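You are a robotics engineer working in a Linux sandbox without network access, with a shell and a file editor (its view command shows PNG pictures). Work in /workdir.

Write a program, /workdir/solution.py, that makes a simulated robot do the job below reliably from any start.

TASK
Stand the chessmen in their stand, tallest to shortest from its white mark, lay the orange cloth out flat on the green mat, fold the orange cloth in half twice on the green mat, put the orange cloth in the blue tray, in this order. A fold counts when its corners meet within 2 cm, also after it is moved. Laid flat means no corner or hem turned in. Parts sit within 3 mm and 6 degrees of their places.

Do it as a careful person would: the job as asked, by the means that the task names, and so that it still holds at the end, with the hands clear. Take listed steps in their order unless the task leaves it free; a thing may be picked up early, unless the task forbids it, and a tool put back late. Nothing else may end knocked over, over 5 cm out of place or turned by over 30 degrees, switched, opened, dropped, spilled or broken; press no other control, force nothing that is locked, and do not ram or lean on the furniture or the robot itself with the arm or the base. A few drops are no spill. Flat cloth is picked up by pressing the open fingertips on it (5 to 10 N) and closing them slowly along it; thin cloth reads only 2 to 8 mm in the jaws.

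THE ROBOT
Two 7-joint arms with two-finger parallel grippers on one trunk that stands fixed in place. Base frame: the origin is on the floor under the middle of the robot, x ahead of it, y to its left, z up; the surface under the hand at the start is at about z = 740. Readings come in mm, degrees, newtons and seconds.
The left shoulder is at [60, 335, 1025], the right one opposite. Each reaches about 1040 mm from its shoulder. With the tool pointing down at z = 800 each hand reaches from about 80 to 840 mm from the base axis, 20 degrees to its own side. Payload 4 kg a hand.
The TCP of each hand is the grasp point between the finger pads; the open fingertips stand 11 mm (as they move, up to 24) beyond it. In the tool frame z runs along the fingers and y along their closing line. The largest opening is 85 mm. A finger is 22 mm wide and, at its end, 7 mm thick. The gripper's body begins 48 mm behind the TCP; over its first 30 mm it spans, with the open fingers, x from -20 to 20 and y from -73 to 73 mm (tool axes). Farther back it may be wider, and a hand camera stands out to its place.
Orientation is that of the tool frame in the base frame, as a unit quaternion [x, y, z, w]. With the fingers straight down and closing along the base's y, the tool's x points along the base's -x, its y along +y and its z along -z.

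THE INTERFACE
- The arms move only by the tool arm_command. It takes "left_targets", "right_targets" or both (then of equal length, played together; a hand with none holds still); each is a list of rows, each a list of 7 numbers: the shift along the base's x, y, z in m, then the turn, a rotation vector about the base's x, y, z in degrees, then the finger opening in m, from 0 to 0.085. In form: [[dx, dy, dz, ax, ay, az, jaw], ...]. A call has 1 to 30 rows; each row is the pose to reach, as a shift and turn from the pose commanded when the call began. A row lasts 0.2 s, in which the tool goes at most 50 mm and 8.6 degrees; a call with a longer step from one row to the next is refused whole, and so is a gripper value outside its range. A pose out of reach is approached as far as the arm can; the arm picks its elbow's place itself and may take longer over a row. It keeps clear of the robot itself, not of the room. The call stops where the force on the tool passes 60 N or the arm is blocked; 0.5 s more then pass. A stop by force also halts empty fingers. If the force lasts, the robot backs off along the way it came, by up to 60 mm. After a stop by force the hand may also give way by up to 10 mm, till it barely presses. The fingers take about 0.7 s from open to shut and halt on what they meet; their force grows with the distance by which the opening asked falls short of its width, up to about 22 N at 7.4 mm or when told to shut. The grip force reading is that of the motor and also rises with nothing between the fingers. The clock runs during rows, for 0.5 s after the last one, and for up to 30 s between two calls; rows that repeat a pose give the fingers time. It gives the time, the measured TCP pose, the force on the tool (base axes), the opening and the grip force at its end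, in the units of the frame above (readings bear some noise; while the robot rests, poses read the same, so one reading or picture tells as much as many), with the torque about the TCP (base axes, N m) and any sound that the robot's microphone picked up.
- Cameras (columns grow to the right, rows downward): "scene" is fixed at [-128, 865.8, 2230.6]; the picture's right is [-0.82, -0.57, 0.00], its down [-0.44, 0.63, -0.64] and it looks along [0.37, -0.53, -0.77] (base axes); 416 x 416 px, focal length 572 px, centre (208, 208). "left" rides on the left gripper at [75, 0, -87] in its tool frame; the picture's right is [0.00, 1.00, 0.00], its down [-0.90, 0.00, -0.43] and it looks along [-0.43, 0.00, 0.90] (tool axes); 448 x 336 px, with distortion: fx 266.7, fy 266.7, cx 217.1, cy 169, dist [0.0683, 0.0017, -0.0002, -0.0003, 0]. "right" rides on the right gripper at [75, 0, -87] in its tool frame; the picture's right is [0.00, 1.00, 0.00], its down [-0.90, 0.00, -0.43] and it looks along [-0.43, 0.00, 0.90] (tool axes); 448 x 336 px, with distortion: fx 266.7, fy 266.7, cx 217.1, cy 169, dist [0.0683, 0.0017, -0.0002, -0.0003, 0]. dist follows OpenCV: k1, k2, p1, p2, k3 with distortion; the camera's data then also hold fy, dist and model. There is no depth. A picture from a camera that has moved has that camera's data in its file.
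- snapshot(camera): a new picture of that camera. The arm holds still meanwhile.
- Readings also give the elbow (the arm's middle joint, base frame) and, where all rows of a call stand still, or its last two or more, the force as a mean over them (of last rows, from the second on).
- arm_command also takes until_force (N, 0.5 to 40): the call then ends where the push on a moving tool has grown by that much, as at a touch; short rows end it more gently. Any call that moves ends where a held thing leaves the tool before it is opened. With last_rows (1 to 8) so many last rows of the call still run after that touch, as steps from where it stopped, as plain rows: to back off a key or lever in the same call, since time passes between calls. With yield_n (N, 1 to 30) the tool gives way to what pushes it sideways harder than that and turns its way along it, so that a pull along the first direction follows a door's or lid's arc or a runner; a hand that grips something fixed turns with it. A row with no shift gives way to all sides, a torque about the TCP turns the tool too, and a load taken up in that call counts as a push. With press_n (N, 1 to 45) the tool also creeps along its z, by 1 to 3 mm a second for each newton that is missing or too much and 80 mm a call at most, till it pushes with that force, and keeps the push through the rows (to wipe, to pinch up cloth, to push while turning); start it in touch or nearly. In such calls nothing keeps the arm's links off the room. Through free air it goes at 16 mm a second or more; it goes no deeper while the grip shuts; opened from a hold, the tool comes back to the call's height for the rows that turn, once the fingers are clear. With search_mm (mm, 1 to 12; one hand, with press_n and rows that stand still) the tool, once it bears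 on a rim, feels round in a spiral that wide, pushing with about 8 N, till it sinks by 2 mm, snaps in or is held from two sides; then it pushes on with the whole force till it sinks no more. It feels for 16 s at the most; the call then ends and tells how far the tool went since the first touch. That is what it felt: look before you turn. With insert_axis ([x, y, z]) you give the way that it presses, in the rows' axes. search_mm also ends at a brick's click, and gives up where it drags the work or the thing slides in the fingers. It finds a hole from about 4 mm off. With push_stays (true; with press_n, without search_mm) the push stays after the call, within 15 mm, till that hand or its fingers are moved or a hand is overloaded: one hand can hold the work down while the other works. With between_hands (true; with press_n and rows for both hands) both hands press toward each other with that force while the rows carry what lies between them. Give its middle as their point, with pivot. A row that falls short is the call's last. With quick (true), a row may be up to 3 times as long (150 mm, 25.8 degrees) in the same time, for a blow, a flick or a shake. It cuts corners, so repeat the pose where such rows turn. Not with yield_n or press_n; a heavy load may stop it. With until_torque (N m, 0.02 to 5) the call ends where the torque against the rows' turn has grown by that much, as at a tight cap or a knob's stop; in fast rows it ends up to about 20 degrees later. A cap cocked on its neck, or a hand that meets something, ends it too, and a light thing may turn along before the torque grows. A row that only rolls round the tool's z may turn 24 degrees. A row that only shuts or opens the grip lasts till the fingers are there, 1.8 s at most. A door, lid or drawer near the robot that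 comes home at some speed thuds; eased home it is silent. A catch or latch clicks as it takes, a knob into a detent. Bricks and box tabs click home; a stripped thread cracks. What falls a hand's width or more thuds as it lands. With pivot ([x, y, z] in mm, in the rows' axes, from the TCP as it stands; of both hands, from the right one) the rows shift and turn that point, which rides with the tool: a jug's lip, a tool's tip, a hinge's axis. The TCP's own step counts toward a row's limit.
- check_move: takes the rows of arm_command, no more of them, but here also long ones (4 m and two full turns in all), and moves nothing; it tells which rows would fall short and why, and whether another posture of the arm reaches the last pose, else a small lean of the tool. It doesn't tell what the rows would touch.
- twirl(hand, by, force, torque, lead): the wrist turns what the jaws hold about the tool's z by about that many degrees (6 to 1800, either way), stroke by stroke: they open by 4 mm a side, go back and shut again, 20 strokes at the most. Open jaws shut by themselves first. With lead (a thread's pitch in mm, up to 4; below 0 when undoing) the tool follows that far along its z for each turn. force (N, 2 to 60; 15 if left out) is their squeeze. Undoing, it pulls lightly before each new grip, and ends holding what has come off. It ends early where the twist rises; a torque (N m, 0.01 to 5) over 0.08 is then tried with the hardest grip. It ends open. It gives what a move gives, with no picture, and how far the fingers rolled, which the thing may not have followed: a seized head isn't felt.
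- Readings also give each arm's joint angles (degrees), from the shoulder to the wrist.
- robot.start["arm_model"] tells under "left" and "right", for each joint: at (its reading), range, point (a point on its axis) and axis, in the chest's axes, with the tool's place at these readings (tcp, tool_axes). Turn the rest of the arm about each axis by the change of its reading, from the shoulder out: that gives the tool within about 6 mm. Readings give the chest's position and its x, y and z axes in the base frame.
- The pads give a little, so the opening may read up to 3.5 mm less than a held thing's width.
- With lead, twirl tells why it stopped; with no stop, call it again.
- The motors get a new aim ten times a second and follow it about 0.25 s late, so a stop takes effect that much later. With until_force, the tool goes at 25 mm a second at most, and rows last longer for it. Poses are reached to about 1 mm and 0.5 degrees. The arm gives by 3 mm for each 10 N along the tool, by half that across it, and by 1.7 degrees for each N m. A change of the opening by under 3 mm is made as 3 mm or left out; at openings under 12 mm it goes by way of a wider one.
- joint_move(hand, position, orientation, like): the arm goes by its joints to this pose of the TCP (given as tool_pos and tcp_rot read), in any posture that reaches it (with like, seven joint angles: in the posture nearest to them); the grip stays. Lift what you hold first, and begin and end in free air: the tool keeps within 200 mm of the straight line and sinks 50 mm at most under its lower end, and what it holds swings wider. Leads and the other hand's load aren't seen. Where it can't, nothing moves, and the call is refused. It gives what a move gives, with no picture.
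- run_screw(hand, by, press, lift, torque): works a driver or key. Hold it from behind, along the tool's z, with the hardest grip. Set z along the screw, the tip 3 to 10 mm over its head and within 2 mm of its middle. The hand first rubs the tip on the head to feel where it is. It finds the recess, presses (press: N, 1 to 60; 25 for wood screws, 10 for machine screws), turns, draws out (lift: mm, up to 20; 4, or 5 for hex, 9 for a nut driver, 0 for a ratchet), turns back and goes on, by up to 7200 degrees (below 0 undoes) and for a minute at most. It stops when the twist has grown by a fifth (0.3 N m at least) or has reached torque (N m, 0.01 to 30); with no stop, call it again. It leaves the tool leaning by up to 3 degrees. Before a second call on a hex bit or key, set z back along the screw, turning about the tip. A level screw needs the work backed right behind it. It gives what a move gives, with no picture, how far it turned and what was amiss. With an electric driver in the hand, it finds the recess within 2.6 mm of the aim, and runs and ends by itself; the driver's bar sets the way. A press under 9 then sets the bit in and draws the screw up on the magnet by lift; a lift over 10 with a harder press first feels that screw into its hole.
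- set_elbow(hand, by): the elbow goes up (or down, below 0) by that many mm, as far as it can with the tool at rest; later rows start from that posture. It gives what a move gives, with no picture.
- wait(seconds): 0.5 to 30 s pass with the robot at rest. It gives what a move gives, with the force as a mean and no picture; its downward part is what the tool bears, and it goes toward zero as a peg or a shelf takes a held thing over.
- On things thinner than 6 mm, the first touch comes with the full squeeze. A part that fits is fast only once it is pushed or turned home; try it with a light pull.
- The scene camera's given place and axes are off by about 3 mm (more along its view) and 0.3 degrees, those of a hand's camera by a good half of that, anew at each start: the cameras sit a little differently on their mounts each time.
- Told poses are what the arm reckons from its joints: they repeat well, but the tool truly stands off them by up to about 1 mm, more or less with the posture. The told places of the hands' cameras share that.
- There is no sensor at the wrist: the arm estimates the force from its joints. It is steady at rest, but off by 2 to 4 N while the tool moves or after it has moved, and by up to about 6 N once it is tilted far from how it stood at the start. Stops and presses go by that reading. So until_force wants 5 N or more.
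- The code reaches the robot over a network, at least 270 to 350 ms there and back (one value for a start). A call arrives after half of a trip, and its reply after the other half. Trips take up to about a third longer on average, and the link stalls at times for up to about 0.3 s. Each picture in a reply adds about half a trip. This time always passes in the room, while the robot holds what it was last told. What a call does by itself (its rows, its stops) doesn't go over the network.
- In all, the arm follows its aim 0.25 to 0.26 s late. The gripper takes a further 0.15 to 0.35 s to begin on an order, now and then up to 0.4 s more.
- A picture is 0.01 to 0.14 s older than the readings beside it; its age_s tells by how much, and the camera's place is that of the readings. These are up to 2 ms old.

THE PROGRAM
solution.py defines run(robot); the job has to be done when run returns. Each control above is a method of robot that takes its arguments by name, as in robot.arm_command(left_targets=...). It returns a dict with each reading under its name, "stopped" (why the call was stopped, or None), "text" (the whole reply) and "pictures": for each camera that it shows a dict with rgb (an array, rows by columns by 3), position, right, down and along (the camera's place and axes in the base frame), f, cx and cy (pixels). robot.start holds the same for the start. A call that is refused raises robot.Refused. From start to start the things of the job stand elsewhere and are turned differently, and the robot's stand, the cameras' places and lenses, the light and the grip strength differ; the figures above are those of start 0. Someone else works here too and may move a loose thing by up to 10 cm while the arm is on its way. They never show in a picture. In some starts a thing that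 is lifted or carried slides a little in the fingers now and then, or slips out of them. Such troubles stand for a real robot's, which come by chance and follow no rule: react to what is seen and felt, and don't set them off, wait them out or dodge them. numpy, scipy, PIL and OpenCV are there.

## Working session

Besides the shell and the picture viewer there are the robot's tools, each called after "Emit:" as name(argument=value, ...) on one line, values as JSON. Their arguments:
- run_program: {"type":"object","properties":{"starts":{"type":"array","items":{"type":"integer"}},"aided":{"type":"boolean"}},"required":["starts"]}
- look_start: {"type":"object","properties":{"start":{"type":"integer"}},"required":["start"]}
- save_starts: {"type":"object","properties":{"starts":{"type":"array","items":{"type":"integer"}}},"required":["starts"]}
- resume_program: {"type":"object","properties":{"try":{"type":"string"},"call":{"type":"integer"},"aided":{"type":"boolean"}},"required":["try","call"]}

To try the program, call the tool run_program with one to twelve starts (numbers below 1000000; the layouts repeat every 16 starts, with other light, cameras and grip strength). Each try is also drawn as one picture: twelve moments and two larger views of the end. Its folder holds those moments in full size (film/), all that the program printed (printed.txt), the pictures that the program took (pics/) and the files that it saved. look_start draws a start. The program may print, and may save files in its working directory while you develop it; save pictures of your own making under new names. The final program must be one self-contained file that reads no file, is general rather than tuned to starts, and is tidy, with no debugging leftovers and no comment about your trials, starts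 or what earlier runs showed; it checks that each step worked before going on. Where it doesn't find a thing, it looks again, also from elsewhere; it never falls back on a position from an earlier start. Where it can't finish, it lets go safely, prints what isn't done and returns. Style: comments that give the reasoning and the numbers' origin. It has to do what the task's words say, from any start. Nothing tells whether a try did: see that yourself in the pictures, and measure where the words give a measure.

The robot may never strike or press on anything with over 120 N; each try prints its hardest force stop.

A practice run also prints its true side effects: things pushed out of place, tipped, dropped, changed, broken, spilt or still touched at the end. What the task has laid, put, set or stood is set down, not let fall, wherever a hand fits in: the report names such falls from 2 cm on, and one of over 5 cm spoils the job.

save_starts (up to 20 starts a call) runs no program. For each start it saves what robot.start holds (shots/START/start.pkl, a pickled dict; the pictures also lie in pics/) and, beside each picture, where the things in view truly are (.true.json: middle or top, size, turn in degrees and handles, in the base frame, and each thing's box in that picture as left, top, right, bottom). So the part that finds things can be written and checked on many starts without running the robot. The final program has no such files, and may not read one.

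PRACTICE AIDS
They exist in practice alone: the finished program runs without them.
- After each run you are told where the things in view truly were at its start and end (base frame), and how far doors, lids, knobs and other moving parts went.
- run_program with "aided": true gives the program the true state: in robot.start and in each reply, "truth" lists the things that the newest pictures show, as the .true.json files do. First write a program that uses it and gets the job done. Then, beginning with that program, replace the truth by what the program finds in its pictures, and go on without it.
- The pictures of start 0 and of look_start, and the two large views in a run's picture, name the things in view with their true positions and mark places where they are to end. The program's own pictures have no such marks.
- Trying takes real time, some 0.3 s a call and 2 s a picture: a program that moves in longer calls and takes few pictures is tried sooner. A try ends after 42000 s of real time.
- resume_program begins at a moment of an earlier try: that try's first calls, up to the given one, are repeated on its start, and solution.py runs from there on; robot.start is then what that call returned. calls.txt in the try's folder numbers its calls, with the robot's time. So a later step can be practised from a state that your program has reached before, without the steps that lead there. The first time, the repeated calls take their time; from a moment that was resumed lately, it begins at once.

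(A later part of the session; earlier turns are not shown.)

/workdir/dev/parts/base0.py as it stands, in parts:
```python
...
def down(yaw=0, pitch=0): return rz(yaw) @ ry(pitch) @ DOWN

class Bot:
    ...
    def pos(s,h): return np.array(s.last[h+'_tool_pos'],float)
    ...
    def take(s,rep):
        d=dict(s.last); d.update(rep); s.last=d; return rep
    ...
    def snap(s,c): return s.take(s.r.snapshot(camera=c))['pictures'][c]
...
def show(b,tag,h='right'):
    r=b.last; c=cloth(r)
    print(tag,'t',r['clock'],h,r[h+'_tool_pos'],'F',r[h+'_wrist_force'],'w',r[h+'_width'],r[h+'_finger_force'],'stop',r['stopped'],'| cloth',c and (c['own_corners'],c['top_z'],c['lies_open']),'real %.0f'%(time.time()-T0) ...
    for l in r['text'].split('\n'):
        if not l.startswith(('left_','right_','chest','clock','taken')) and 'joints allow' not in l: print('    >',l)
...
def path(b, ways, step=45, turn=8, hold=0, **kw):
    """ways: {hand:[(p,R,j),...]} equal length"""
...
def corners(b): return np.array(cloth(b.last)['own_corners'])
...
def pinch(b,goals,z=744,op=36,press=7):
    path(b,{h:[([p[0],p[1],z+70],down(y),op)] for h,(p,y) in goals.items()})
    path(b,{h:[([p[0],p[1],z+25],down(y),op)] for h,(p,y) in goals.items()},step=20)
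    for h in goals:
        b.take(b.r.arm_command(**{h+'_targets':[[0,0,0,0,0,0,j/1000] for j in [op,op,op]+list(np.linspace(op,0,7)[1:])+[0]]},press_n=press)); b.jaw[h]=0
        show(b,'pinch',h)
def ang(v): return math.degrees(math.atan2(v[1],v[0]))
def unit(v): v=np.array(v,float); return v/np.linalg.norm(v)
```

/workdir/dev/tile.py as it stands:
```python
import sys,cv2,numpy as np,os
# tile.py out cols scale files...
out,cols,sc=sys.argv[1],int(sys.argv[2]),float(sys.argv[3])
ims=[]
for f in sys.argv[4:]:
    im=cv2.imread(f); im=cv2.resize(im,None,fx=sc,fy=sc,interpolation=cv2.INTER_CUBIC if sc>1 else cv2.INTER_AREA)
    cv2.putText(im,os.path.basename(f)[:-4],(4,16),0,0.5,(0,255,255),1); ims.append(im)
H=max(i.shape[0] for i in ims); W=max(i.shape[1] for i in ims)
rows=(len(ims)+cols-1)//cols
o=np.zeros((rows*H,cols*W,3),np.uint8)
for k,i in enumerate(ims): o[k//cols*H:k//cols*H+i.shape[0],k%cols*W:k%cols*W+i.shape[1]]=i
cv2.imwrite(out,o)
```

View /workdir/dev/v.png

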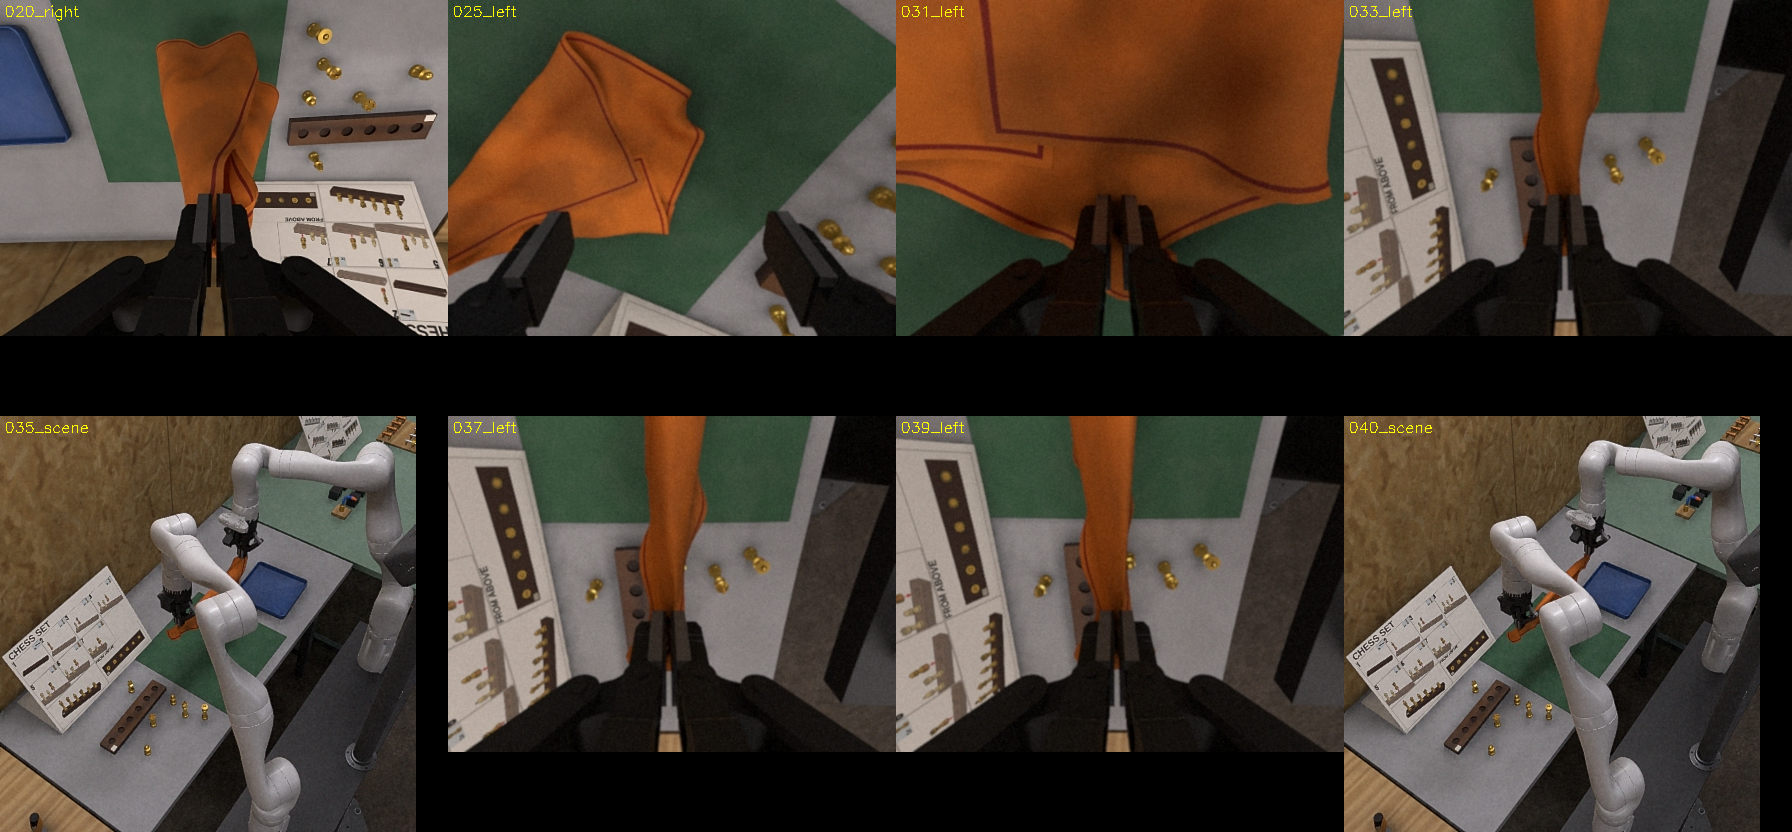

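```bash
cd /workdir && sed -i 's/\[1:\])+\[0\]\]}/[1:])+[0,0]]}/' dev/parts/base0.py && cat dev/parts/base0.py > solution.py; cat >> solution.py <<'E'
def both(b,pts,g,y0=-80,R=None,**kw):
    return path(b,{'left':[([x,y0+g/2,z],down(90),0) for x,z in pts],'right':[([x,y0-g/2,z],down(-90),0) for x,z in pts]},**kw)
def run(robot):
    b=Bot(robot); b.jaw['right']=b.jaw['left']=0
    both(b,[(620,1000),(620,945)],325,-100,step=30); show(b,'a')
    both(b,[(560,880),(470,785),(440,775)],325,-100,step=25); show(b,'b')
    path(b,{'left':[(None,None,30)],'right':[(None,None,30)]},hold=4); show(b,'c')
    path(b,{'left':[(b.pos('left')+[0,0,100],None,30),([530,0,1000],down(0),85)],'right':[(b.pos('right')+[0,0,100],None,30),([450,-330,1000],down(0),85)]}); show(b,'d')
    b.snap('left'); b.snap('right')
E
```

```text
(no output)
```

Emit:
resume_program(try="005_start0", call=30, aided=true)

```text
start 0: the program ran to its end; ended at 74 s after 6 calls; force stops 0; side effects: none; picture: runs/006_start0/film.png
truly, at the start (base frame, mm): walnut display stand middle [554.0, 265.0, 750.0], turned -87.0 degrees; brass king middle [433.0, 175.0, 780.0], turned -81.0 degrees; brass queen middle [381.0, 147.0, 775.0], turned 129.0 degrees; brass bishop middle [622.0, 198.0, 770.0], turned -60.0 degrees; brass rook middle [492.0, 254.0, 765.0], turned 3.0 degrees; brass pawn middle [489.0, 160.0, 761.0], turned -56.0 degrees; brass pawn middle [449.0, 334.0, 761.0], turned 17.0 degrees; orange cloth middle [748.0, -397.0, 759.0], its own corners [[668.0, -360.0, 741.0], [669.0, -449.0, 754.0], [839.0, -386.0, 751.0], [753.0, -307.0, 746.0]], 31% lying open; green mat top [512.0, -80.0, 744.0], turned 90.0 degrees; blue tray top [482.0, -406.0, 744.0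], turned 93.0 degrees; blue tray middle [482.0, -406.0, 752.0], turned -87.0 degrees; chessmen leaflet middle [786.0, 220.0, 873.0], turned -90.0 degrees
truly, at the end (base frame, mm): walnut display stand middle [554.0, 265.0, 750.0], turned -87.0 degrees; brass king middle [433.0, 175.0, 780.0], turned -81.0 degrees; brass queen middle [381.0, 147.0, 775.0], turned 129.0 degrees; brass bishop middle [622.0, 198.0, 770.0], turned -60.0 degrees; brass rook middle [492.0, 254.0, 765.0], turned 3.0 degrees; brass pawn middle [489.0, 160.0, 761.0], turned -56.0 degrees; brass pawn middle [449.0, 334.0, 761.0], turned 17.0 degrees; orange cloth middle [487.0, -101.0, 751.0], its own corners [[558.0, -96.0, 745.0], [436.0, 84.0, 756.0], [624.0, -90.0, 745.0], [473.0, -271.0, 762.0]], 45% lying open; green mat top [512.0, -80.0, 744.0], turned 90.0 degrees; blue tray top [482.0, -406.0, 744.0], turned 93.0 degrees; blue tray middle [482.0, -406.0, 752.0], turned -87.0 degrees; chessmen leaflet middle [786.0, 220.0, 873.0], turned -90.0 degrees
a t 61.7 right [620.2, -265.7, 944.8] F [0.2, 2.7, 0.8] w 2.0 21.7 stop None | cloth ([[578.0, -103.0, 768.0], [622.0, 107.0, 896.0], [645.0, -90.0, 748.0], [636.0, -261.0, 916.0]], 931.0, 0.24) real 113
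b t 65.0 right [442.0, -263.7, 776.5] F [4.0, 1.8, 6.4] w 2.8 22.3 stop None | cloth ([[548.0, -100.0, 745.0], [454.0, 103.0, 754.0], [624.0, -85.0, 745.0], [458.0, -264.0, 748.0]], 767.0, 0.44) real 126
c t 69.1 right [442.4, -265.2, 777.3] F [0.7, 0.3, 1.0] w 30.4 0.1 stop None | cloth ([[558.0, -96.0, 745.0], [448.0, 85.0, 748.0], [624.0, -90.0, 745.0], [471.0, -262.0, 748.0]], 768.0, 0.44) real 141
d t 73.0 right [448.1, -329.5, 995.9] F [-0.7, 0.7, -1.3] w 85.2 0.0 stop None | cloth ([[558.0, -96.0, 745.0], [436.0, 84.0, 756.0], [624.0, -90.0, 745.0], [473.0, -271.0, 762.0]], 768.0, 0.45) real 145
```

```bash
cd /workdir && cat > dev/last.sh <<'E'
#!/bin/bash
# last.sh n cols scale [run]
r=${4:-$(ls -d runs/* | tail -1)}
python3 dev/tile.py dev/v.png ${2:-4} ${3:-1} $(ls $r/pics/*.png | tail -n $1)
echo $r; tail -n 3 $r/calls.txt | tr '\n' ';'
E
chmod +x dev/last.sh; dev/last.sh 2 2 1.5
```

```text
runs/006_start0
34 73.0 s arm_command;35 73.4 s snapshot;36 74.0 s snapshot;
```

View /workdir/dev/v.png

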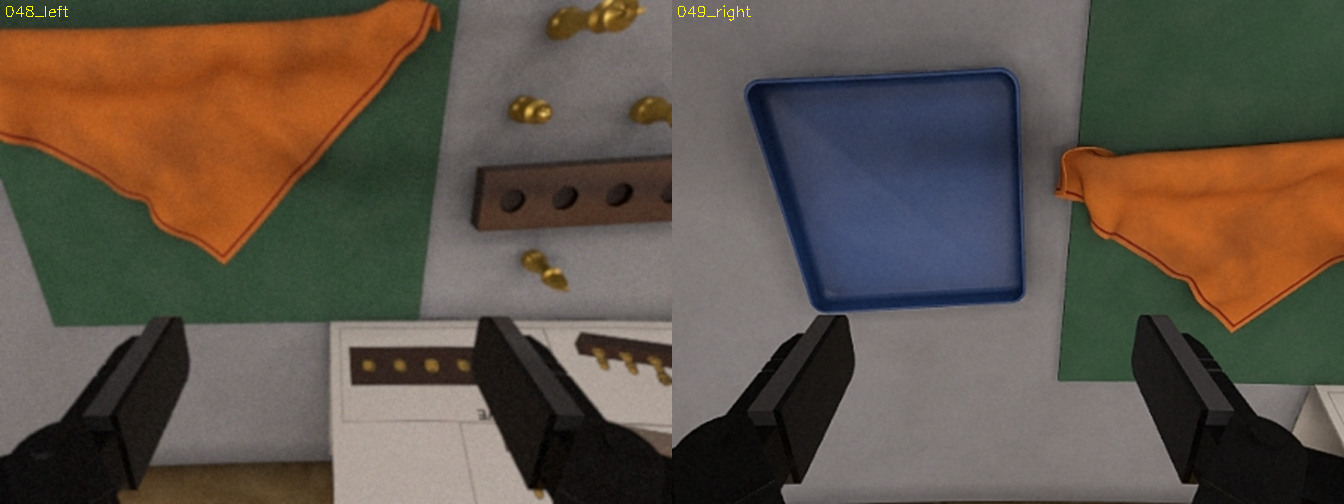

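```bash
cd /workdir && cat dev/parts/base0.py > solution.py; cat >> solution.py <<'E'
def both(b,pts,g,y0=-80,**kw):
    return path(b,{'left':[([x,y0+g/2,z],down(a),None) for x,z,a in pts],'right':[([x,y0-g/2,z],down(-a),None) for x,z,a in pts]},**kw)
def run(robot):
    b=Bot(robot); b.jaw['right']=b.jaw['left']=0
    path(b,{'right':[(b.pos('right')+[0,0,8],None,25)]},hold=4); show(b,'c')
    path(b,{'right':[(b.pos('right')+[0,0,80],None,25)]}); b.snap('right')
    c=corners(b)[2]
    pinch(b,{'right':(c[:2]+[-24,0],0)},op=30); b.snap('right')
    path(b,{'left':[(b.pos('left')+[0,0,100],None,0)],'right':[(b.pos('right')+[0,0,100],None,0)]})
    both(b,[(450,1060,80)],210,hold=3); show(b,'up'); show(b,'up','left'); b.snap('scene')
    both(b,[(370,1060,80)],225,hold=3); show(b,'up'); show(b,'up','left'); b.snap('left')
    both(b,[(370,1000,80)],225,step=25); show(b,'dn')
    both(b,[(440,920,70),(570,800,50),(620,775,45)],222,step=25); show(b,'laid'); b.snap('left'); b.snap('right')
    path(b,{'left':[(None,None,30)],'right':[(None,None,30)]},hold=4); show(b,'c')
    path(b,{'left':[(b.pos('left')+[0,0,100],None,30),([480,-60,1050],down(0),85)],'right':[(b.pos('right')+[0,0,100],None,30),([450,-350,1000],down(0),85)]}); show(b,'d')
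    b.snap('left')
E
```

```text
(no output)
```

Emit:
resume_program(try="006_start0", call=32, aided=true)

```text
start 0: the program ran to its end; ended at 105 s after 19 calls; force stops 0; side effects: none; picture: runs/007_start0/film.png
truly, at the start (base frame, mm): walnut display stand middle [554.0, 265.0, 750.0], turned -87.0 degrees; brass king middle [433.0, 175.0, 780.0], turned -81.0 degrees; brass queen middle [381.0, 147.0, 775.0], turned 129.0 degrees; brass bishop middle [622.0, 198.0, 770.0], turned -60.0 degrees; brass rook middle [492.0, 254.0, 765.0], turned 3.0 degrees; brass pawn middle [489.0, 160.0, 761.0], turned -56.0 degrees; brass pawn middle [449.0, 334.0, 761.0], turned 17.0 degrees; orange cloth middle [748.0, -397.0, 759.0], its own corners [[668.0, -360.0, 741.0], [669.0, -449.0, 754.0], [839.0, -386.0, 751.0], [753.0, -307.0, 746.0]], 31% lying open; green mat top [512.0, -80.0, 744.0], turned 90.0 degrees; blue tray top [482.0, -406.0, 744.0], turned 93.0 degrees; blue tray middle [482.0, -406.0, 752.0], turned -87.0 degrees; chessmen leaflet middle [786.0, 220.0, 873.0], turned -90.0 degrees
truly, at the end (base frame, mm): walnut display stand middle [554.0, 265.0, 750.0], turned -87.0 degrees; brass king middle [433.0, 175.0, 780.0], turned -81.0 degrees; brass queen middle [381.0, 147.0, 775.0], turned 129.0 degrees; brass bishop middle [622.0, 198.0, 770.0], turned -60.0 degrees; brass rook middle [492.0, 254.0, 765.0], turned 3.0 degrees; brass pawn middle [489.0, 160.0, 761.0], turned -56.0 degrees; brass pawn middle [449.0, 334.0, 761.0], turned 17.0 degrees; orange cloth middle [518.0, -60.0, 752.0], its own corners [[417.0, 83.0, 751.0], [614.0, 65.0, 746.0], [639.0, -205.0, 754.0], [380.0, -185.0, 761.0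]], 76% lying open; green mat top [512.0, -80.0, 744.0], turned 90.0 degrees; blue tray top [482.0, -406.0, 744.0], turned 93.0 degrees; blue tray middle [482.0, -406.0, 752.0], turned -87.0 degrees
c t 67.6 right [440.8, -264.4, 781.6] F [-0.1, 0.9, 0.3] w 24.8 0.0 stop None | cloth ([[548.0, -100.0, 745.0], [453.0, 103.0, 754.0], [624.0, -82.0, 745.0], [460.0, -249.0, 765.0]], 776.0, 0.46) real 32
pinch t 82.2 right [600.5, -81.3, 769.5] F [-2.0, -0.6, 7.1] w 4.4 3.6 stop None | cloth ([[548.0, -100.0, 745.0], [454.0, 103.0, 753.0], [623.0, -82.0, 757.0], [460.0, -249.0, 765.0]], 775.0, 0.43) real 89
up t 88.1 right [450.2, -185.4, 1060.5] F [0.6, 3.2, -1.0] w 2.4 21.2 stop None | cloth ([[447.0, 46.0, 798.0], [468.0, 54.0, 1007.0], [454.0, -205.0, 1047.0], [445.0, -191.0, 805.0]], 1047.0, 0.16) real 113
up t 88.1 left [449.2, 24.0, 1060.3] F [0.5, -2.8, -2.0] w 2.0 22.3 stop None | cloth ([[447.0, 46.0, 798.0], [468.0, 54.0, 1007.0], [454.0, -205.0, 1047.0], [445.0, -191.0, 805.0]], 1047.0, 0.16) real 113
up t 90.5 right [370.0, -191.9, 1060.3] F [1.1, 5.3, 0.8] w 2.4 21.7 stop None | cloth ([[368.0, 54.0, 799.0], [384.0, 56.0, 1001.0], [374.0, -212.0, 1047.0], [346.0, -197.0, 805.0]], 1047.0, 0.15) real 122
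up t 90.5 left [370.5, 31.6, 1060.3] F [1.1, -4.8, -0.4] w 2.0 21.9 stop None | cloth ([[368.0, 54.0, 799.0], [384.0, 56.0, 1001.0], [374.0, -212.0, 1047.0], [346.0, -197.0, 805.0]], 1047.0, 0.15) real 122
dn t 92.6 right [370.1, -191.8, 999.7] F [0.0, 5.2, 0.9] w 2.4 21.8 stop None | cloth ([[378.0, 68.0, 750.0], [380.0, 57.0, 940.0], [374.0, -212.0, 987.0], [380.0, -196.0, 762.0]], 987.0, 0.15) real 129
laid t 96.7 right [619.8, -191.9, 774.6] F [-1.1, 1.9, 0.9] w 2.4 21.7 stop None | cloth ([[417.0, 83.0, 751.0], [621.0, 67.0, 745.0], [635.0, -207.0, 762.0], [379.0, -186.0, 760.0]], 784.0, 0.72) real 145
c t 101.6 right [620.3, -192.8, 774.5] F [-0.6, -0.1, 1.1] w 30.4 0.0 stop None | cloth ([[417.0, 83.0, 751.0], [614.0, 65.0, 745.0], [639.0, -205.0, 754.0], [380.0, -185.0, 761.0]], 783.0, 0.76) real 162
d t 104.7 right [449.8, -350.1, 1000.2] F [1.2, 0.2, 0.6] w 84.8 0.0 stop None | cloth ([[417.0, 83.0, 751.0], [614.0, 65.0, 746.0], [639.0, -205.0, 754.0], [380.0, -185.0, 761.0]], 783.0, 0.76) real 166
```

```bash
cd /workdir && dev/last.sh 7 4 1
```

```text
runs/007_start0
49 101.6 s arm_command;50 104.7 s arm_command;51 105.1 s snapshot;
```

View /workdir/dev/v.png

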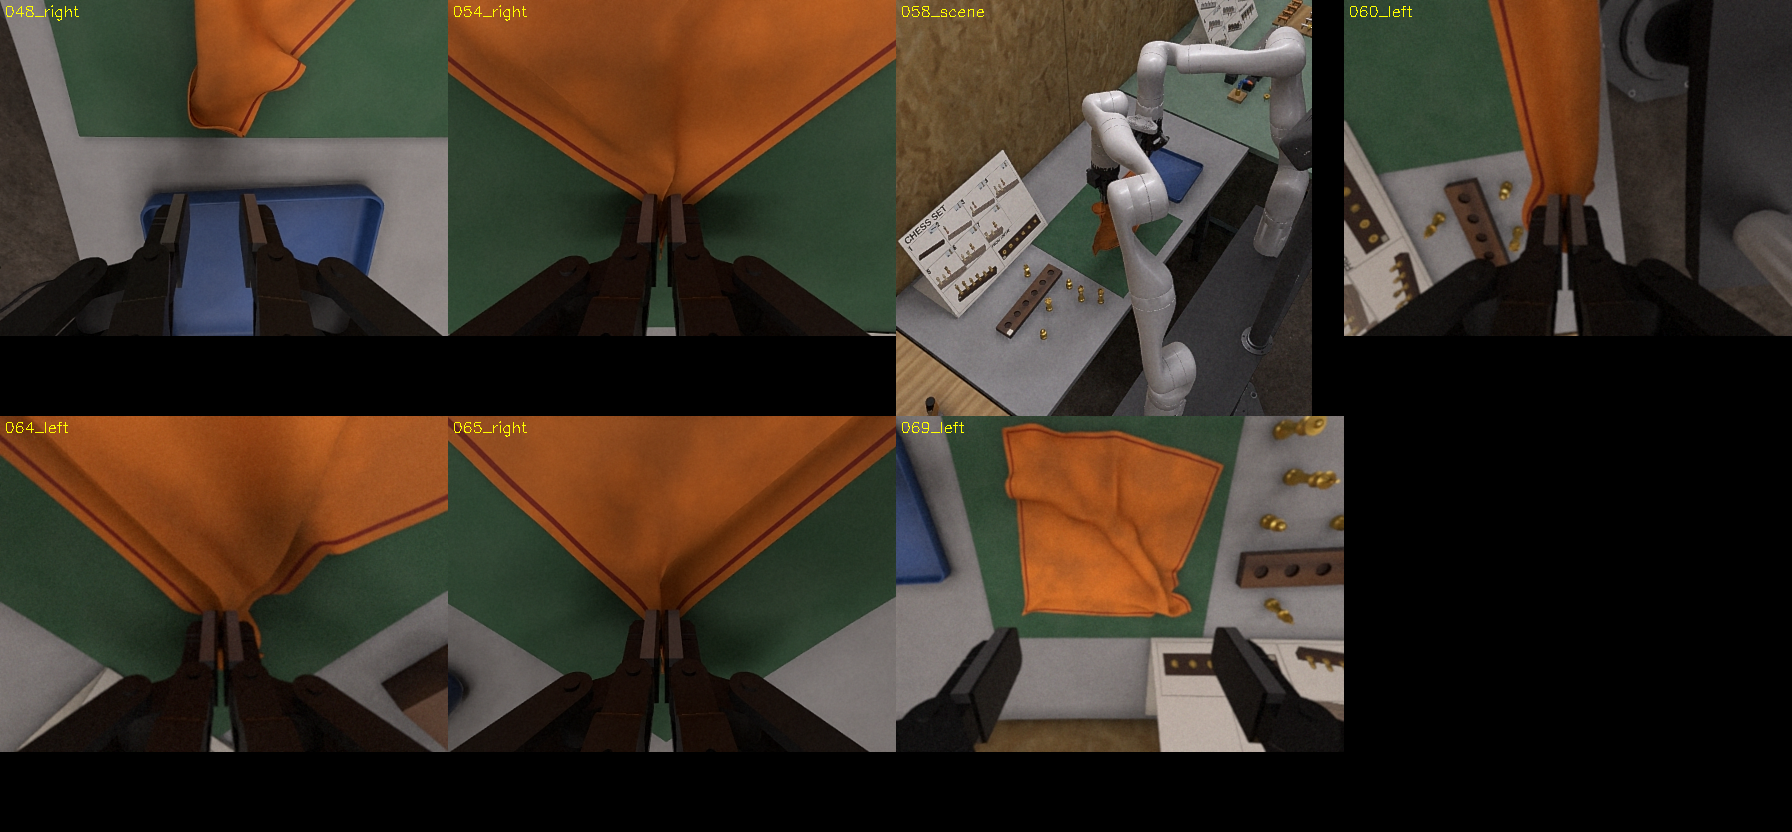

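```bash
cd /workdir && cat >> dev/parts/base0.py <<'E'
def both(b,pts,g,y0=-80,**kw):
    return path(b,{'left':[([x,y0+g/2,z],down(a),None) for x,z,a in pts],'right':[([x,y0-g/2,z],down(-a),None) for x,z,a in pts]},**kw)
def pinch2(b,goals,z=744,op=30,press=7):
    path(b,{h:[([p[0],p[1],z+70],down(y),op)] for h,(p,y) in goals.items()})
    path(b,{h:[([p[0],p[1],z+23],down(y),op)] for h,(p,y) in goals.items()},step=20)
    b.take(b.r.arm_command(**{h+'_targets':[[0,0,0,0,0,0,j/1000] for j in [op,op,op]+list(np.linspace(op,0,4)[1:])+[0,0]] for h in goals},press_n=press))
    for h in goals: b.jaw[h]=0; show(b,'pinch',h)
def dart(c,i,inset=24):
    d=unit(unit(c[(i+1)%4,:2]-c[i,:2])+unit(c[(i-1)%4,:2]-c[i,:2]))
    return c[i,:2]+d*inset, (ang(d))%360-180
E
cat dev/parts/base0.py > solution.py; cat >> solution.py <<'E'
def run(robot):
    b=Bot(robot)
    b.snap('left'); c=corners(b)
    print(dart(c,0),dart(c,3))
    pinch2(b,{'left':dart(c,0),'right':dart(c,3)}); b.snap('left')
    path(b,{'left':[(b.pos('left')+[0,0,60],None,0)],'right':[(b.pos('right')+[0,0,60],None,0)]}); show(b,'l')
    both(b,[(480,950,110),(670,1060,90)],230,-100,hold=3); show(b,'up'); show(b,'up','left')
    both(b,[(660,1020,90),(560,940,110),(440,810,130),(401,772,135)],226,-85,step=25); show(b,'laid')
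    path(b,{'left':[(None,None,30)],'right':[(None,None,30)]},hold=1); show(b,'c')
    path(b,{'left':[(b.pos('left')+[0,0,100],None,30),([480,-60,1050],down(0),85)],'right':[(b.pos('right')+[0,0,100],None,30),([450,-350,1000],down(0),85)]}); show(b,'d')
    b.snap('left')
E
```

```text
(no output)
```

Emit:
resume_program(try="007_start0", call=51, aided=true)

```text
start 0: the program ran to its end; ended at 139 s after 11 calls; force stops 0; side effects: none; picture: runs/008_start0/film.png
truly, at the start (base frame, mm): walnut display stand middle [554.0, 265.0, 750.0], turned -87.0 degrees; brass king middle [433.0, 175.0, 780.0], turned -81.0 degrees; brass queen middle [381.0, 147.0, 775.0], turned 129.0 degrees; brass bishop middle [622.0, 198.0, 770.0], turned -60.0 degrees; brass rook middle [492.0, 254.0, 765.0], turned 3.0 degrees; brass pawn middle [489.0, 160.0, 761.0], turned -56.0 degrees; brass pawn middle [449.0, 334.0, 761.0], turned 17.0 degrees; orange cloth middle [748.0, -397.0, 759.0], its own corners [[668.0, -360.0, 741.0], [669.0, -449.0, 754.0], [839.0, -386.0, 751.0], [753.0, -307.0, 746.0]], 31% lying open; green mat top [512.0, -80.0, 744.0], turned 90.0 degrees; blue tray top [482.0, -406.0, 744.0], turned 93.0 degrees; blue tray middle [482.0, -406.0, 752.0], turned -87.0 degrees; chessmen leaflet middle [786.0, 220.0, 873.0], turned -90.0 degrees
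truly, at the end (base frame, mm): walnut display stand middle [554.0, 265.0, 750.0], turned -87.0 degrees; brass king middle [433.0, 175.0, 780.0], turned -81.0 degrees; brass queen middle [381.0, 147.0, 775.0], turned 129.0 degrees; brass bishop middle [622.0, 198.0, 770.0], turned -60.0 degrees; brass rook middle [492.0, 254.0, 765.0], turned 3.0 degrees; brass pawn middle [489.0, 160.0, 761.0], turned -56.0 degrees; brass pawn middle [449.0, 334.0, 761.0], turned 17.0 degrees; orange cloth middle [553.0, -31.0, 755.0], its own corners [[377.0, 45.0, 748.0], [636.0, 67.0, 745.0], [613.0, -217.0, 757.0], [551.0, 53.0, 745.0]], 43% lying open; green mat top [512.0, -80.0, 744.0], turned 90.0 degrees; blue tray top [482.0, -406.0, 744.0], turned 93.0 degrees; blue tray middle [482.0, -406.0, 752.0], turned -87.0 degrees
(array([431.9270383 ,  64.20682231]), 128.4594005759206) (array([ 398.68784925, -169.94130516]), -141.1380846760863)
pinch t 119.8 left [432.1, 63.0, 769.7] F [-1.2, -0.9, 7.6] w 3.6 4.8 stop None | cloth ([[424.0, 72.0, 761.0], [613.0, 64.0, 746.0], [639.0, -204.0, 754.0], [377.0, -194.0, 752.0]], 780.0, 0.73) real 176
pinch t 119.8 right [399.0, -168.9, 769.5] F [-1.5, 0.8, 8.2] w 1.2 21.9 stop None | cloth ([[424.0, 72.0, 761.0], [613.0, 64.0, 746.0], [639.0, -204.0, 754.0], [377.0, -194.0, 752.0]], 780.0, 0.73) real 176
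l t 121.6 right [399.1, -170.3, 827.3] F [-0.1, 0.0, -2.0] w 1.2 21.7 stop None | cloth ([[424.0, 76.0, 817.0], [616.0, 66.0, 745.0], [637.0, -206.0, 753.0], [379.0, -182.0, 815.0]], 817.0, 0.77) real 181
stopped stopped in row 6 (right hand): the held thing left the tool; the commanded pose is now the measured one
up t 123.8 right [537.8, -214.6, 982.8] F [0.1, 0.4, 0.5] w 0.0 18.0 stop stopped in row 6 (right hand): the held thing left the tool; the commanded pose is now the measured one | cloth ([[535.0, 28.0, 975.0], [614.0, 66.0, 745.0], [622.0, -224.0, 745.0], [438.0, -27.0, 760.0]], 975.0, 0.45) real 187
    > stopped in row 6 (right hand): the held thing left the tool; the commanded pose is now the measured one
up t 123.8 left [538.9, 13.9, 983.6] F [1.0, -0.4, -2.1] w 2.0 22.6 stop stopped in row 6 (right hand): the held thing left the tool; the commanded pose is now the measured one | cloth ([[535.0, 28.0, 975.0], [614.0, 66.0, 745.0], [622.0, -224.0, 745.0], [438.0, -27.0, 760.0]], 975.0, 0.45) real 187
    > stopped in row 6 (right hand): the held thing left the tool; the commanded pose is now the measured one
laid t 131.6 right [400.0, -198.4, 772.4] F [1.5, -0.2, 1.3] w 0.0 17.6 stop None | cloth ([[392.0, 38.0, 767.0], [636.0, 67.0, 745.0], [613.0, -217.0, 757.0], [551.0, 53.0, 745.0]], 795.0, 0.43) real 207
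c t 133.4 right [400.5, -198.3, 772.7] F [1.6, -0.2, 1.2] w 30.0 0.0 stop None | cloth ([[385.0, 48.0, 753.0], [636.0, 67.0, 745.0], [613.0, -217.0, 757.0], [551.0, 53.0, 745.0]], 795.0, 0.43) real 212
d t 138.4 right [449.9, -349.8, 999.5] F [0.4, 1.5, -0.5] w 85.2 0.1 stop None | cloth ([[377.0, 45.0, 748.0], [636.0, 67.0, 745.0], [613.0, -217.0, 757.0], [551.0, 53.0, 745.0]], 795.0, 0.43) real 216
```

```bash
cd /workdir && dev/last.sh 2 2 1.5
```

```text
runs/008_start0
60 133.4 s arm_command;61 138.4 s arm_command;62 138.8 s snapshot;
```

View /workdir/dev/v.png

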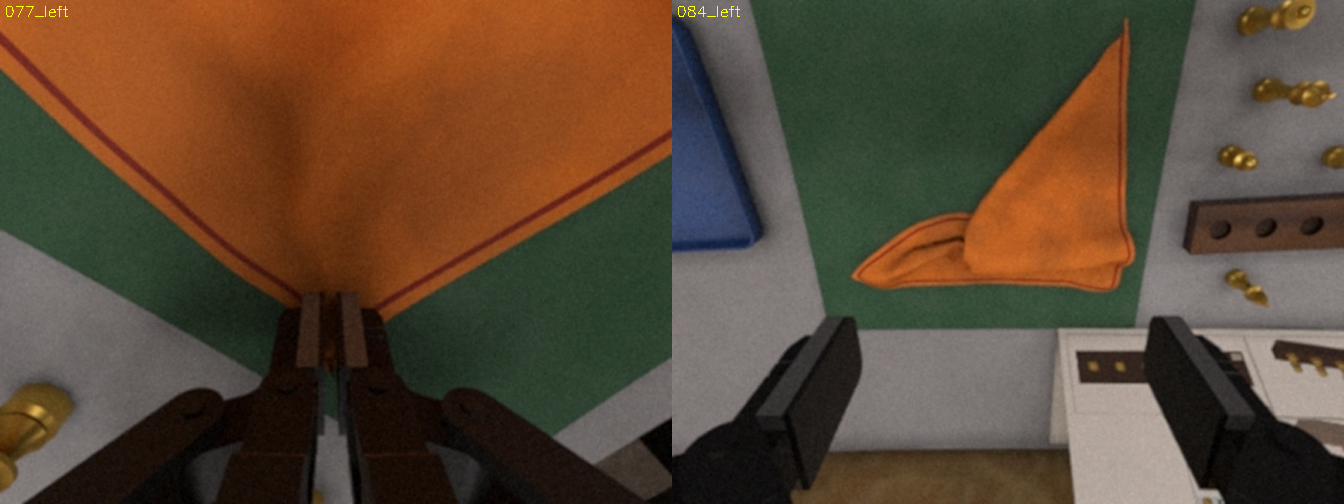

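```bash
cd /workdir && sed -i "s/pinch2(b,{'left':dart(c,0),'right':dart(c,3)})/pinch2(b,{'left':dart(c,0,28),'right':dart(c,3,28)},op=36)/; s/\],230,-100/],220,-100/; s/\],226,-85/],218,-85/" solution.py && tail -12 solution.py | head -6
```

```text
    return c[i,:2]+d*inset, (ang(d))%360-180
def run(robot):
    b=Bot(robot)
    b.snap('left'); c=corners(b)
    print(dart(c,0),dart(c,3))
    pinch2(b,{'left':dart(c,0,28),'right':dart(c,3,28)},op=36); b.snap('left')
```

Emit:
resume_program(try="007_start0", call=51, aided=true)

```text
start 0: the program ran to its end; ended at 141 s after 11 calls; force stops 0; side effects: none; picture: runs/009_start0/film.png
truly, at the start (base frame, mm): walnut display stand middle [554.0, 265.0, 750.0], turned -87.0 degrees; brass king middle [433.0, 175.0, 780.0], turned -81.0 degrees; brass queen middle [381.0, 147.0, 775.0], turned 129.0 degrees; brass bishop middle [622.0, 198.0, 770.0], turned -60.0 degrees; brass rook middle [492.0, 254.0, 765.0], turned 3.0 degrees; brass pawn middle [489.0, 160.0, 761.0], turned -56.0 degrees; brass pawn middle [449.0, 334.0, 761.0], turned 17.0 degrees; orange cloth middle [748.0, -397.0, 759.0], its own corners [[668.0, -360.0, 741.0], [669.0, -449.0, 754.0], [839.0, -386.0, 751.0], [753.0, -307.0, 746.0]], 31% lying open; green mat top [512.0, -80.0, 744.0], turned 90.0 degrees; blue tray top [482.0, -406.0, 744.0], turned 93.0 degrees; blue tray middle [482.0, -406.0, 752.0], turned -87.0 degrees; chessmen leaflet middle [786.0, 220.0, 873.0], turned -90.0 degrees
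truly, at the end (base frame, mm): walnut display stand middle [554.0, 265.0, 750.0], turned -87.0 degrees; brass king middle [433.0, 175.0, 780.0], turned -81.0 degrees; brass queen middle [381.0, 147.0, 775.0], turned 129.0 degrees; brass bishop middle [622.0, 198.0, 770.0], turned -60.0 degrees; brass rook middle [492.0, 254.0, 765.0], turned 3.0 degrees; brass pawn middle [489.0, 160.0, 761.0], turned -56.0 degrees; brass pawn middle [449.0, 334.0, 761.0], turned 17.0 degrees; orange cloth middle [566.0, -23.0, 752.0], its own corners [[374.0, 40.0, 758.0], [640.0, 70.0, 745.0], [623.0, -196.0, 752.0], [646.0, 35.0, 745.0]], 48% lying open; green mat top [512.0, -80.0, 744.0], turned 90.0 degrees; blue tray top [482.0, -406.0, 744.0], turned 93.0 degrees; blue tray middle [482.0, -406.0, 752.0], turned -87.0 degrees
(array([431.9270383 ,  64.20682231]), 128.4594005759206) (array([ 398.68784925, -169.94130516]), -141.1380846760863)
pinch t 120.4 left [435.2, 59.3, 769.5] F [1.0, -1.5, 7.1] w 2.8 5.6 stop None | cloth ([[420.0, 81.0, 760.0], [613.0, 64.0, 746.0], [639.0, -204.0, 754.0], [378.0, -188.0, 757.0]], 779.0, 0.72) real 33
pinch t 120.4 right [401.5, -166.4, 769.5] F [0.4, 1.1, 6.8] w 0.0 17.3 stop None | cloth ([[420.0, 81.0, 760.0], [613.0, 64.0, 746.0], [639.0, -204.0, 754.0], [378.0, -188.0, 757.0]], 779.0, 0.72) real 33
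stopped stopped in row 2 (right hand): the held thing left the tool; the commanded pose is now the measured one
l t 122.3 right [401.9, -167.1, 826.1] F [-0.5, 0.7, -0.4] w 0.0 17.7 stop stopped in row 2 (right hand): the held thing left the tool; the commanded pose is now the measured one | cloth ([[419.0, 83.0, 815.0], [616.0, 66.0, 745.0], [639.0, -204.0, 754.0], [361.0, -173.0, 766.0]], 815.0, 0.76) real 39
    > stopped in row 2 (right hand): the held thing left the tool; the commanded pose is now the measured one
up t 125.9 right [669.9, -210.2, 1059.7] F [-0.5, 0.4, -0.1] w 0.0 18.4 stop None | cloth ([[636.0, 37.0, 1031.0], [620.0, 24.0, 779.0], [615.0, -200.0, 750.0], [623.0, 24.0, 769.0]], 1031.0, 0.2) real 49
    > left hand out of reach, approached as far as the arm can: row 9 (row 9: joint 4 at its end (1 is at the shoulder); short by 39.0 mm and 4.0 degrees)
up t 125.9 left [636.4, 10.5, 1040.9] F [0.7, 0.3, -1.5] w 2.8 4.4 stop None | cloth ([[636.0, 37.0, 1031.0], [620.0, 24.0, 779.0], [615.0, -200.0, 750.0], [623.0, 24.0, 769.0]], 1031.0, 0.2) real 49
    > left hand out of reach, approached as far as the arm can: row 9 (row 9: joint 4 at its end (1 is at the shoulder); short by 39.0 mm and 4.0 degrees)
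laid t 133.2 right [400.8, -194.2, 772.2] F [0.0, 1.1, 1.2] w 0.0 18.1 stop None | cloth ([[379.0, 45.0, 759.0], [640.0, 70.0, 745.0], [623.0, -196.0, 752.0], [646.0, 35.0, 745.0]], 774.0, 0.47) real 70
c t 135.1 right [401.1, -194.3, 772.5] F [0.2, 0.9, 1.2] w 30.0 0.0 stop None | cloth ([[382.0, 49.0, 756.0], [640.0, 70.0, 745.0], [623.0, -196.0, 752.0], [646.0, 35.0, 745.0]], 774.0, 0.48) real 74
d t 139.9 right [449.7, -349.9, 999.6] F [-0.3, -0.7, -0.2] w 85.2 0.1 stop None | cloth ([[374.0, 40.0, 758.0], [640.0, 70.0, 745.0], [623.0, -196.0, 752.0], [646.0, 35.0, 745.0]], 774.0, 0.48) real 78
```

```bash
cd /workdir && dev/last.sh 2 2 1.2
```

```text
runs/009_start0
60 135.1 s arm_command;61 139.9 s arm_command;62 140.3 s snapshot;
```

View /workdir/dev/v.png

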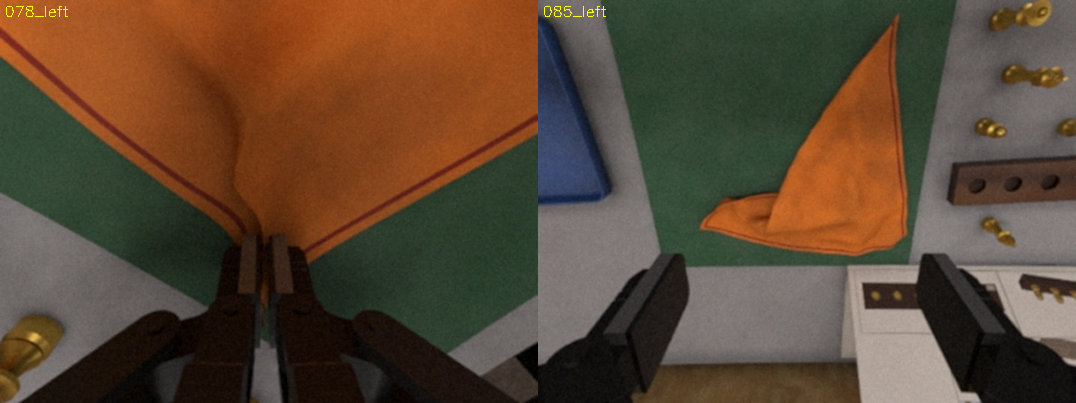

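```bash
cd /workdir && cat dev/parts/base0.py > solution.py; cat >> solution.py <<'E'
def rowsj(b,h,js,**kw):
    t=b.last['clock']; r=b.take(b.r.arm_command(**{h+'_targets':[[0,0,0,0,0,0,j/1000] for j in js]},**kw)); b.jaw[h]=js[-1]
    print('   jaw',js[-1],'dt %.1f'%(r['clock']-t),'z',r[h+'_tool_pos'][2],'F',r[h+'_wrist_force'],'w',r[h+'_width'],r[h+'_finger_force'],r['stopped'])
def run(robot):
    b=Bot(robot); h='right'
    b.snap('left'); c=corners(b)
    p,y=dart(c,3,28)
    path(b,{h:[([p[0],p[1],820],down(y),36)]}); b.snap(h)
    path(b,{h:[([p[0],p[1],767],down(y),36)]},step=20); b.snap(h)
    rowsj(b,h,[36,36,36],press_n=7); b.snap(h)
    for j in (28,20,12,0):
        rowsj(b,h,[j,j],press_n=7); b.snap(h)
    rowsj(b,h,[0,0,0])
    path(b,{h:[([p[0],p[1],800],down(y),0)]},step=20); show(b,'lift'); b.snap(h)
E
```

```text
(no output)
```

Emit:
resume_program(try="007_start0", call=51, aided=true)

```text
start 0: the program ran to its end; ended at 132 s after 18 calls; force stops 0; side effects: none; picture: runs/010_start0/film.png
truly, at the start (base frame, mm): walnut display stand middle [554.0, 265.0, 750.0], turned -87.0 degrees; brass king middle [433.0, 175.0, 780.0], turned -81.0 degrees; brass queen middle [381.0, 147.0, 775.0], turned 129.0 degrees; brass bishop middle [622.0, 198.0, 770.0], turned -60.0 degrees; brass rook middle [492.0, 254.0, 765.0], turned 3.0 degrees; brass pawn middle [489.0, 160.0, 761.0], turned -56.0 degrees; brass pawn middle [449.0, 334.0, 761.0], turned 17.0 degrees; orange cloth middle [748.0, -397.0, 759.0], its own corners [[668.0, -360.0, 741.0], [669.0, -449.0, 754.0], [839.0, -386.0, 751.0], [753.0, -307.0, 746.0]], 31% lying open; green mat top [512.0, -80.0, 744.0], turned 90.0 degrees; blue tray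 top [482.0, -406.0, 744.0], turned 93.0 degrees; blue tray middle [482.0, -406.0, 752.0], turned -87.0 degrees; chessmen leaflet middle [786.0, 220.0, 873.0], turned -90.0 degrees
truly, at the end (base frame, mm): walnut display stand middle [554.0, 265.0, 750.0], turned -87.0 degrees; brass king middle [433.0, 175.0, 780.0], turned -81.0 degrees; brass queen middle [381.0, 147.0, 775.0], turned 129.0 degrees; brass bishop middle [622.0, 198.0, 770.0], turned -60.0 degrees; brass rook middle [492.0, 254.0, 765.0], turned 3.0 degrees; brass pawn middle [489.0, 160.0, 761.0], turned -56.0 degrees; brass pawn middle [449.0, 334.0, 761.0], turned 17.0 degrees; orange cloth middle [517.0, -60.0, 752.0], its own corners [[417.0, 83.0, 751.0], [613.0, 64.0, 746.0], [639.0, -205.0, 754.0], [375.0, -186.0, 764.0]], 76% lying open; green mat top [512.0, -80.0, 744.0], turned 90.0 degrees; blue tray middle [482.0, -406.0, 752.0], turned -87.0 degrees
   jaw 36 dt 2.0 z 768.5 F [-1.0, -0.1, 7.6] w 36.0 0.1 None
   jaw 28 dt 2.2 z 769.3 F [-0.1, 0.5, 7.0] w 27.2 1.6 None
   jaw 20 dt 2.3 z 769.7 F [-0.3, 0.3, 7.3] w 18.0 2.1 None
   jaw 12 dt 2.2 z 769.8 F [-0.4, 0.6, 6.7] w 10.8 1.4 None
   jaw 0 dt 6.7 z 769.7 F [-1.6, 1.5, 8.5] w 0.0 1.5 None
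   jaw 0 dt 2.0 z 769.7 F [-1.5, 1.4, 8.6] w 0.0 2.1 None
lift t 131.0 right [400.6, -168.5, 797.1] F [1.5, -0.1, -1.6] w 0.0 0.1 stop None | cloth ([[417.0, 83.0, 751.0], [613.0, 64.0, 746.0], [639.0, -205.0, 754.0], [375.0, -186.0, 764.0]], 781.0, 0.76) real 51
```

```bash
cd /workdir && dev/last.sh 8 4 1
```

```text
runs/010_start0
67 129.8 s arm_command;68 131.0 s arm_command;69 131.4 s snapshot;
```

View /workdir/dev/v.png

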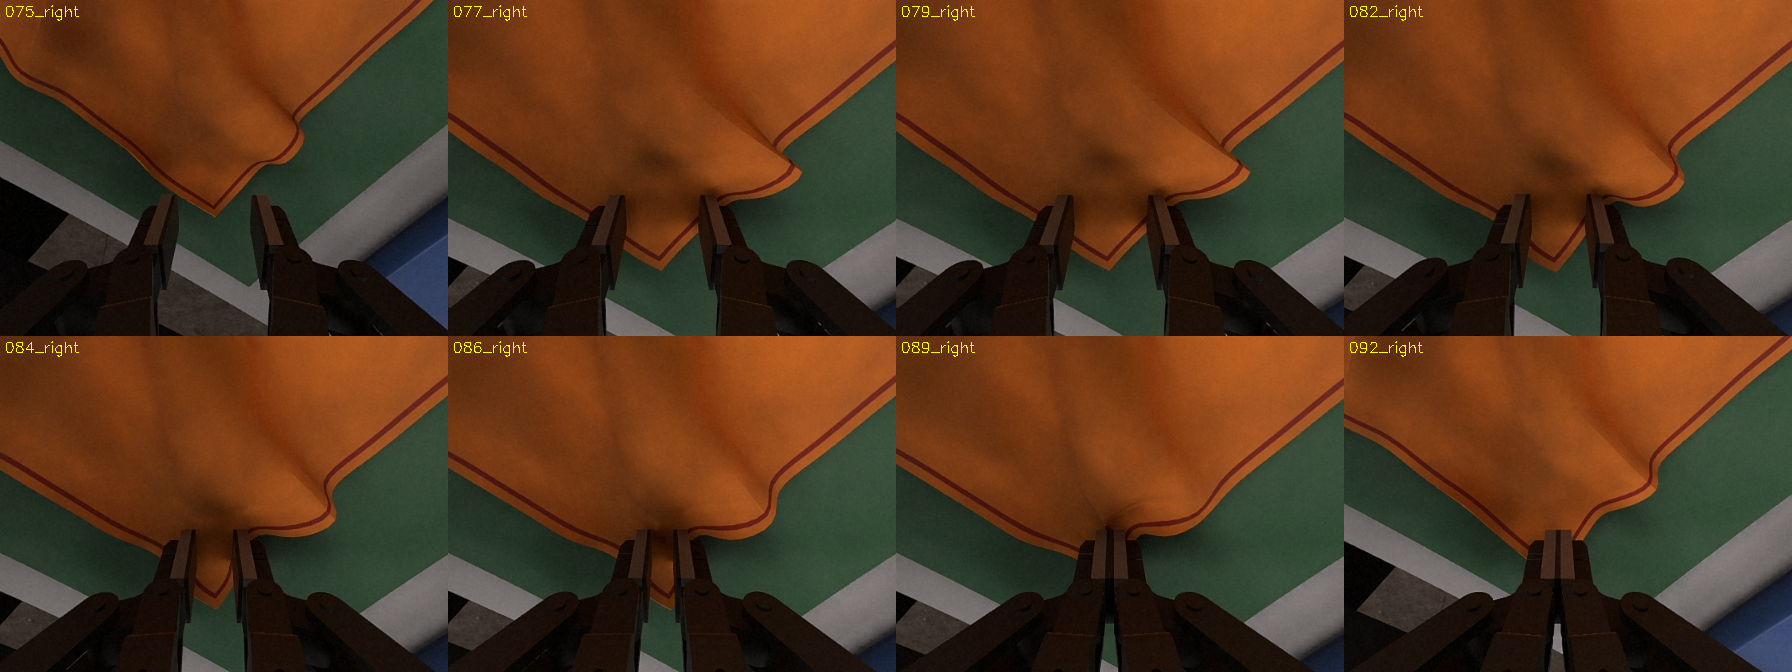

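```bash
cd /workdir && cat >> dev/parts/base0.py <<'E'
def rowsj(b,h,js,**kw):
    t=b.last['clock']; r=b.take(b.r.arm_command(**{h+'_targets':[[0,0,0,0,0,0,j/1000] for j in js]},**kw)); b.jaw[h]=js[-1]
    print('   jaw',js[-1],'dt %.1f'%(r['clock']-t),'z',r[h+'_tool_pos'][2],'F',r[h+'_wrist_force'],'w',r[h+'_width'],r[h+'_finger_force'],r['stopped'])
def tipz(op): return float(np.interp(op,[0,20,36,55,70,85],[24,24,23,20.5,17,11]))
E
cat dev/parts/base0.py > solution.py; cat >> solution.py <<'E'
def run(robot):
    b=Bot(robot); h='right'
    b.snap('left')
    for inset,op,turn,press,n in [(36,55,0,7,6),(28,36,0,7,1),(28,36,0,3,3),(20,50,90,7,5),(40,70,0,7,6)]:
        c=corners(b); p,y=dart(c,3,inset); y+=turn
        print('--',inset,op,turn,press,n,c[3])
        path(b,{h:[([p[0],p[1],820],down(y),op)]})
        path(b,{h:[([p[0],p[1],744+tipz(op)],down(y),op)]},step=20)
        rowsj(b,h,[op,op,op]+list(np.linspace(op,0,n+1)[1:]),press_n=press); b.snap(h)
        path(b,{h:[([p[0],p[1],800],down(y),0)]},step=20); show(b,'lift'); b.snap(h)
        path(b,{h:[([p[0]-4,p[1]-4,772],down(y),0),(None,None,op),([p[0],p[1],820],down(y),op)]},step=20)
E
```

```text
(no output)
```

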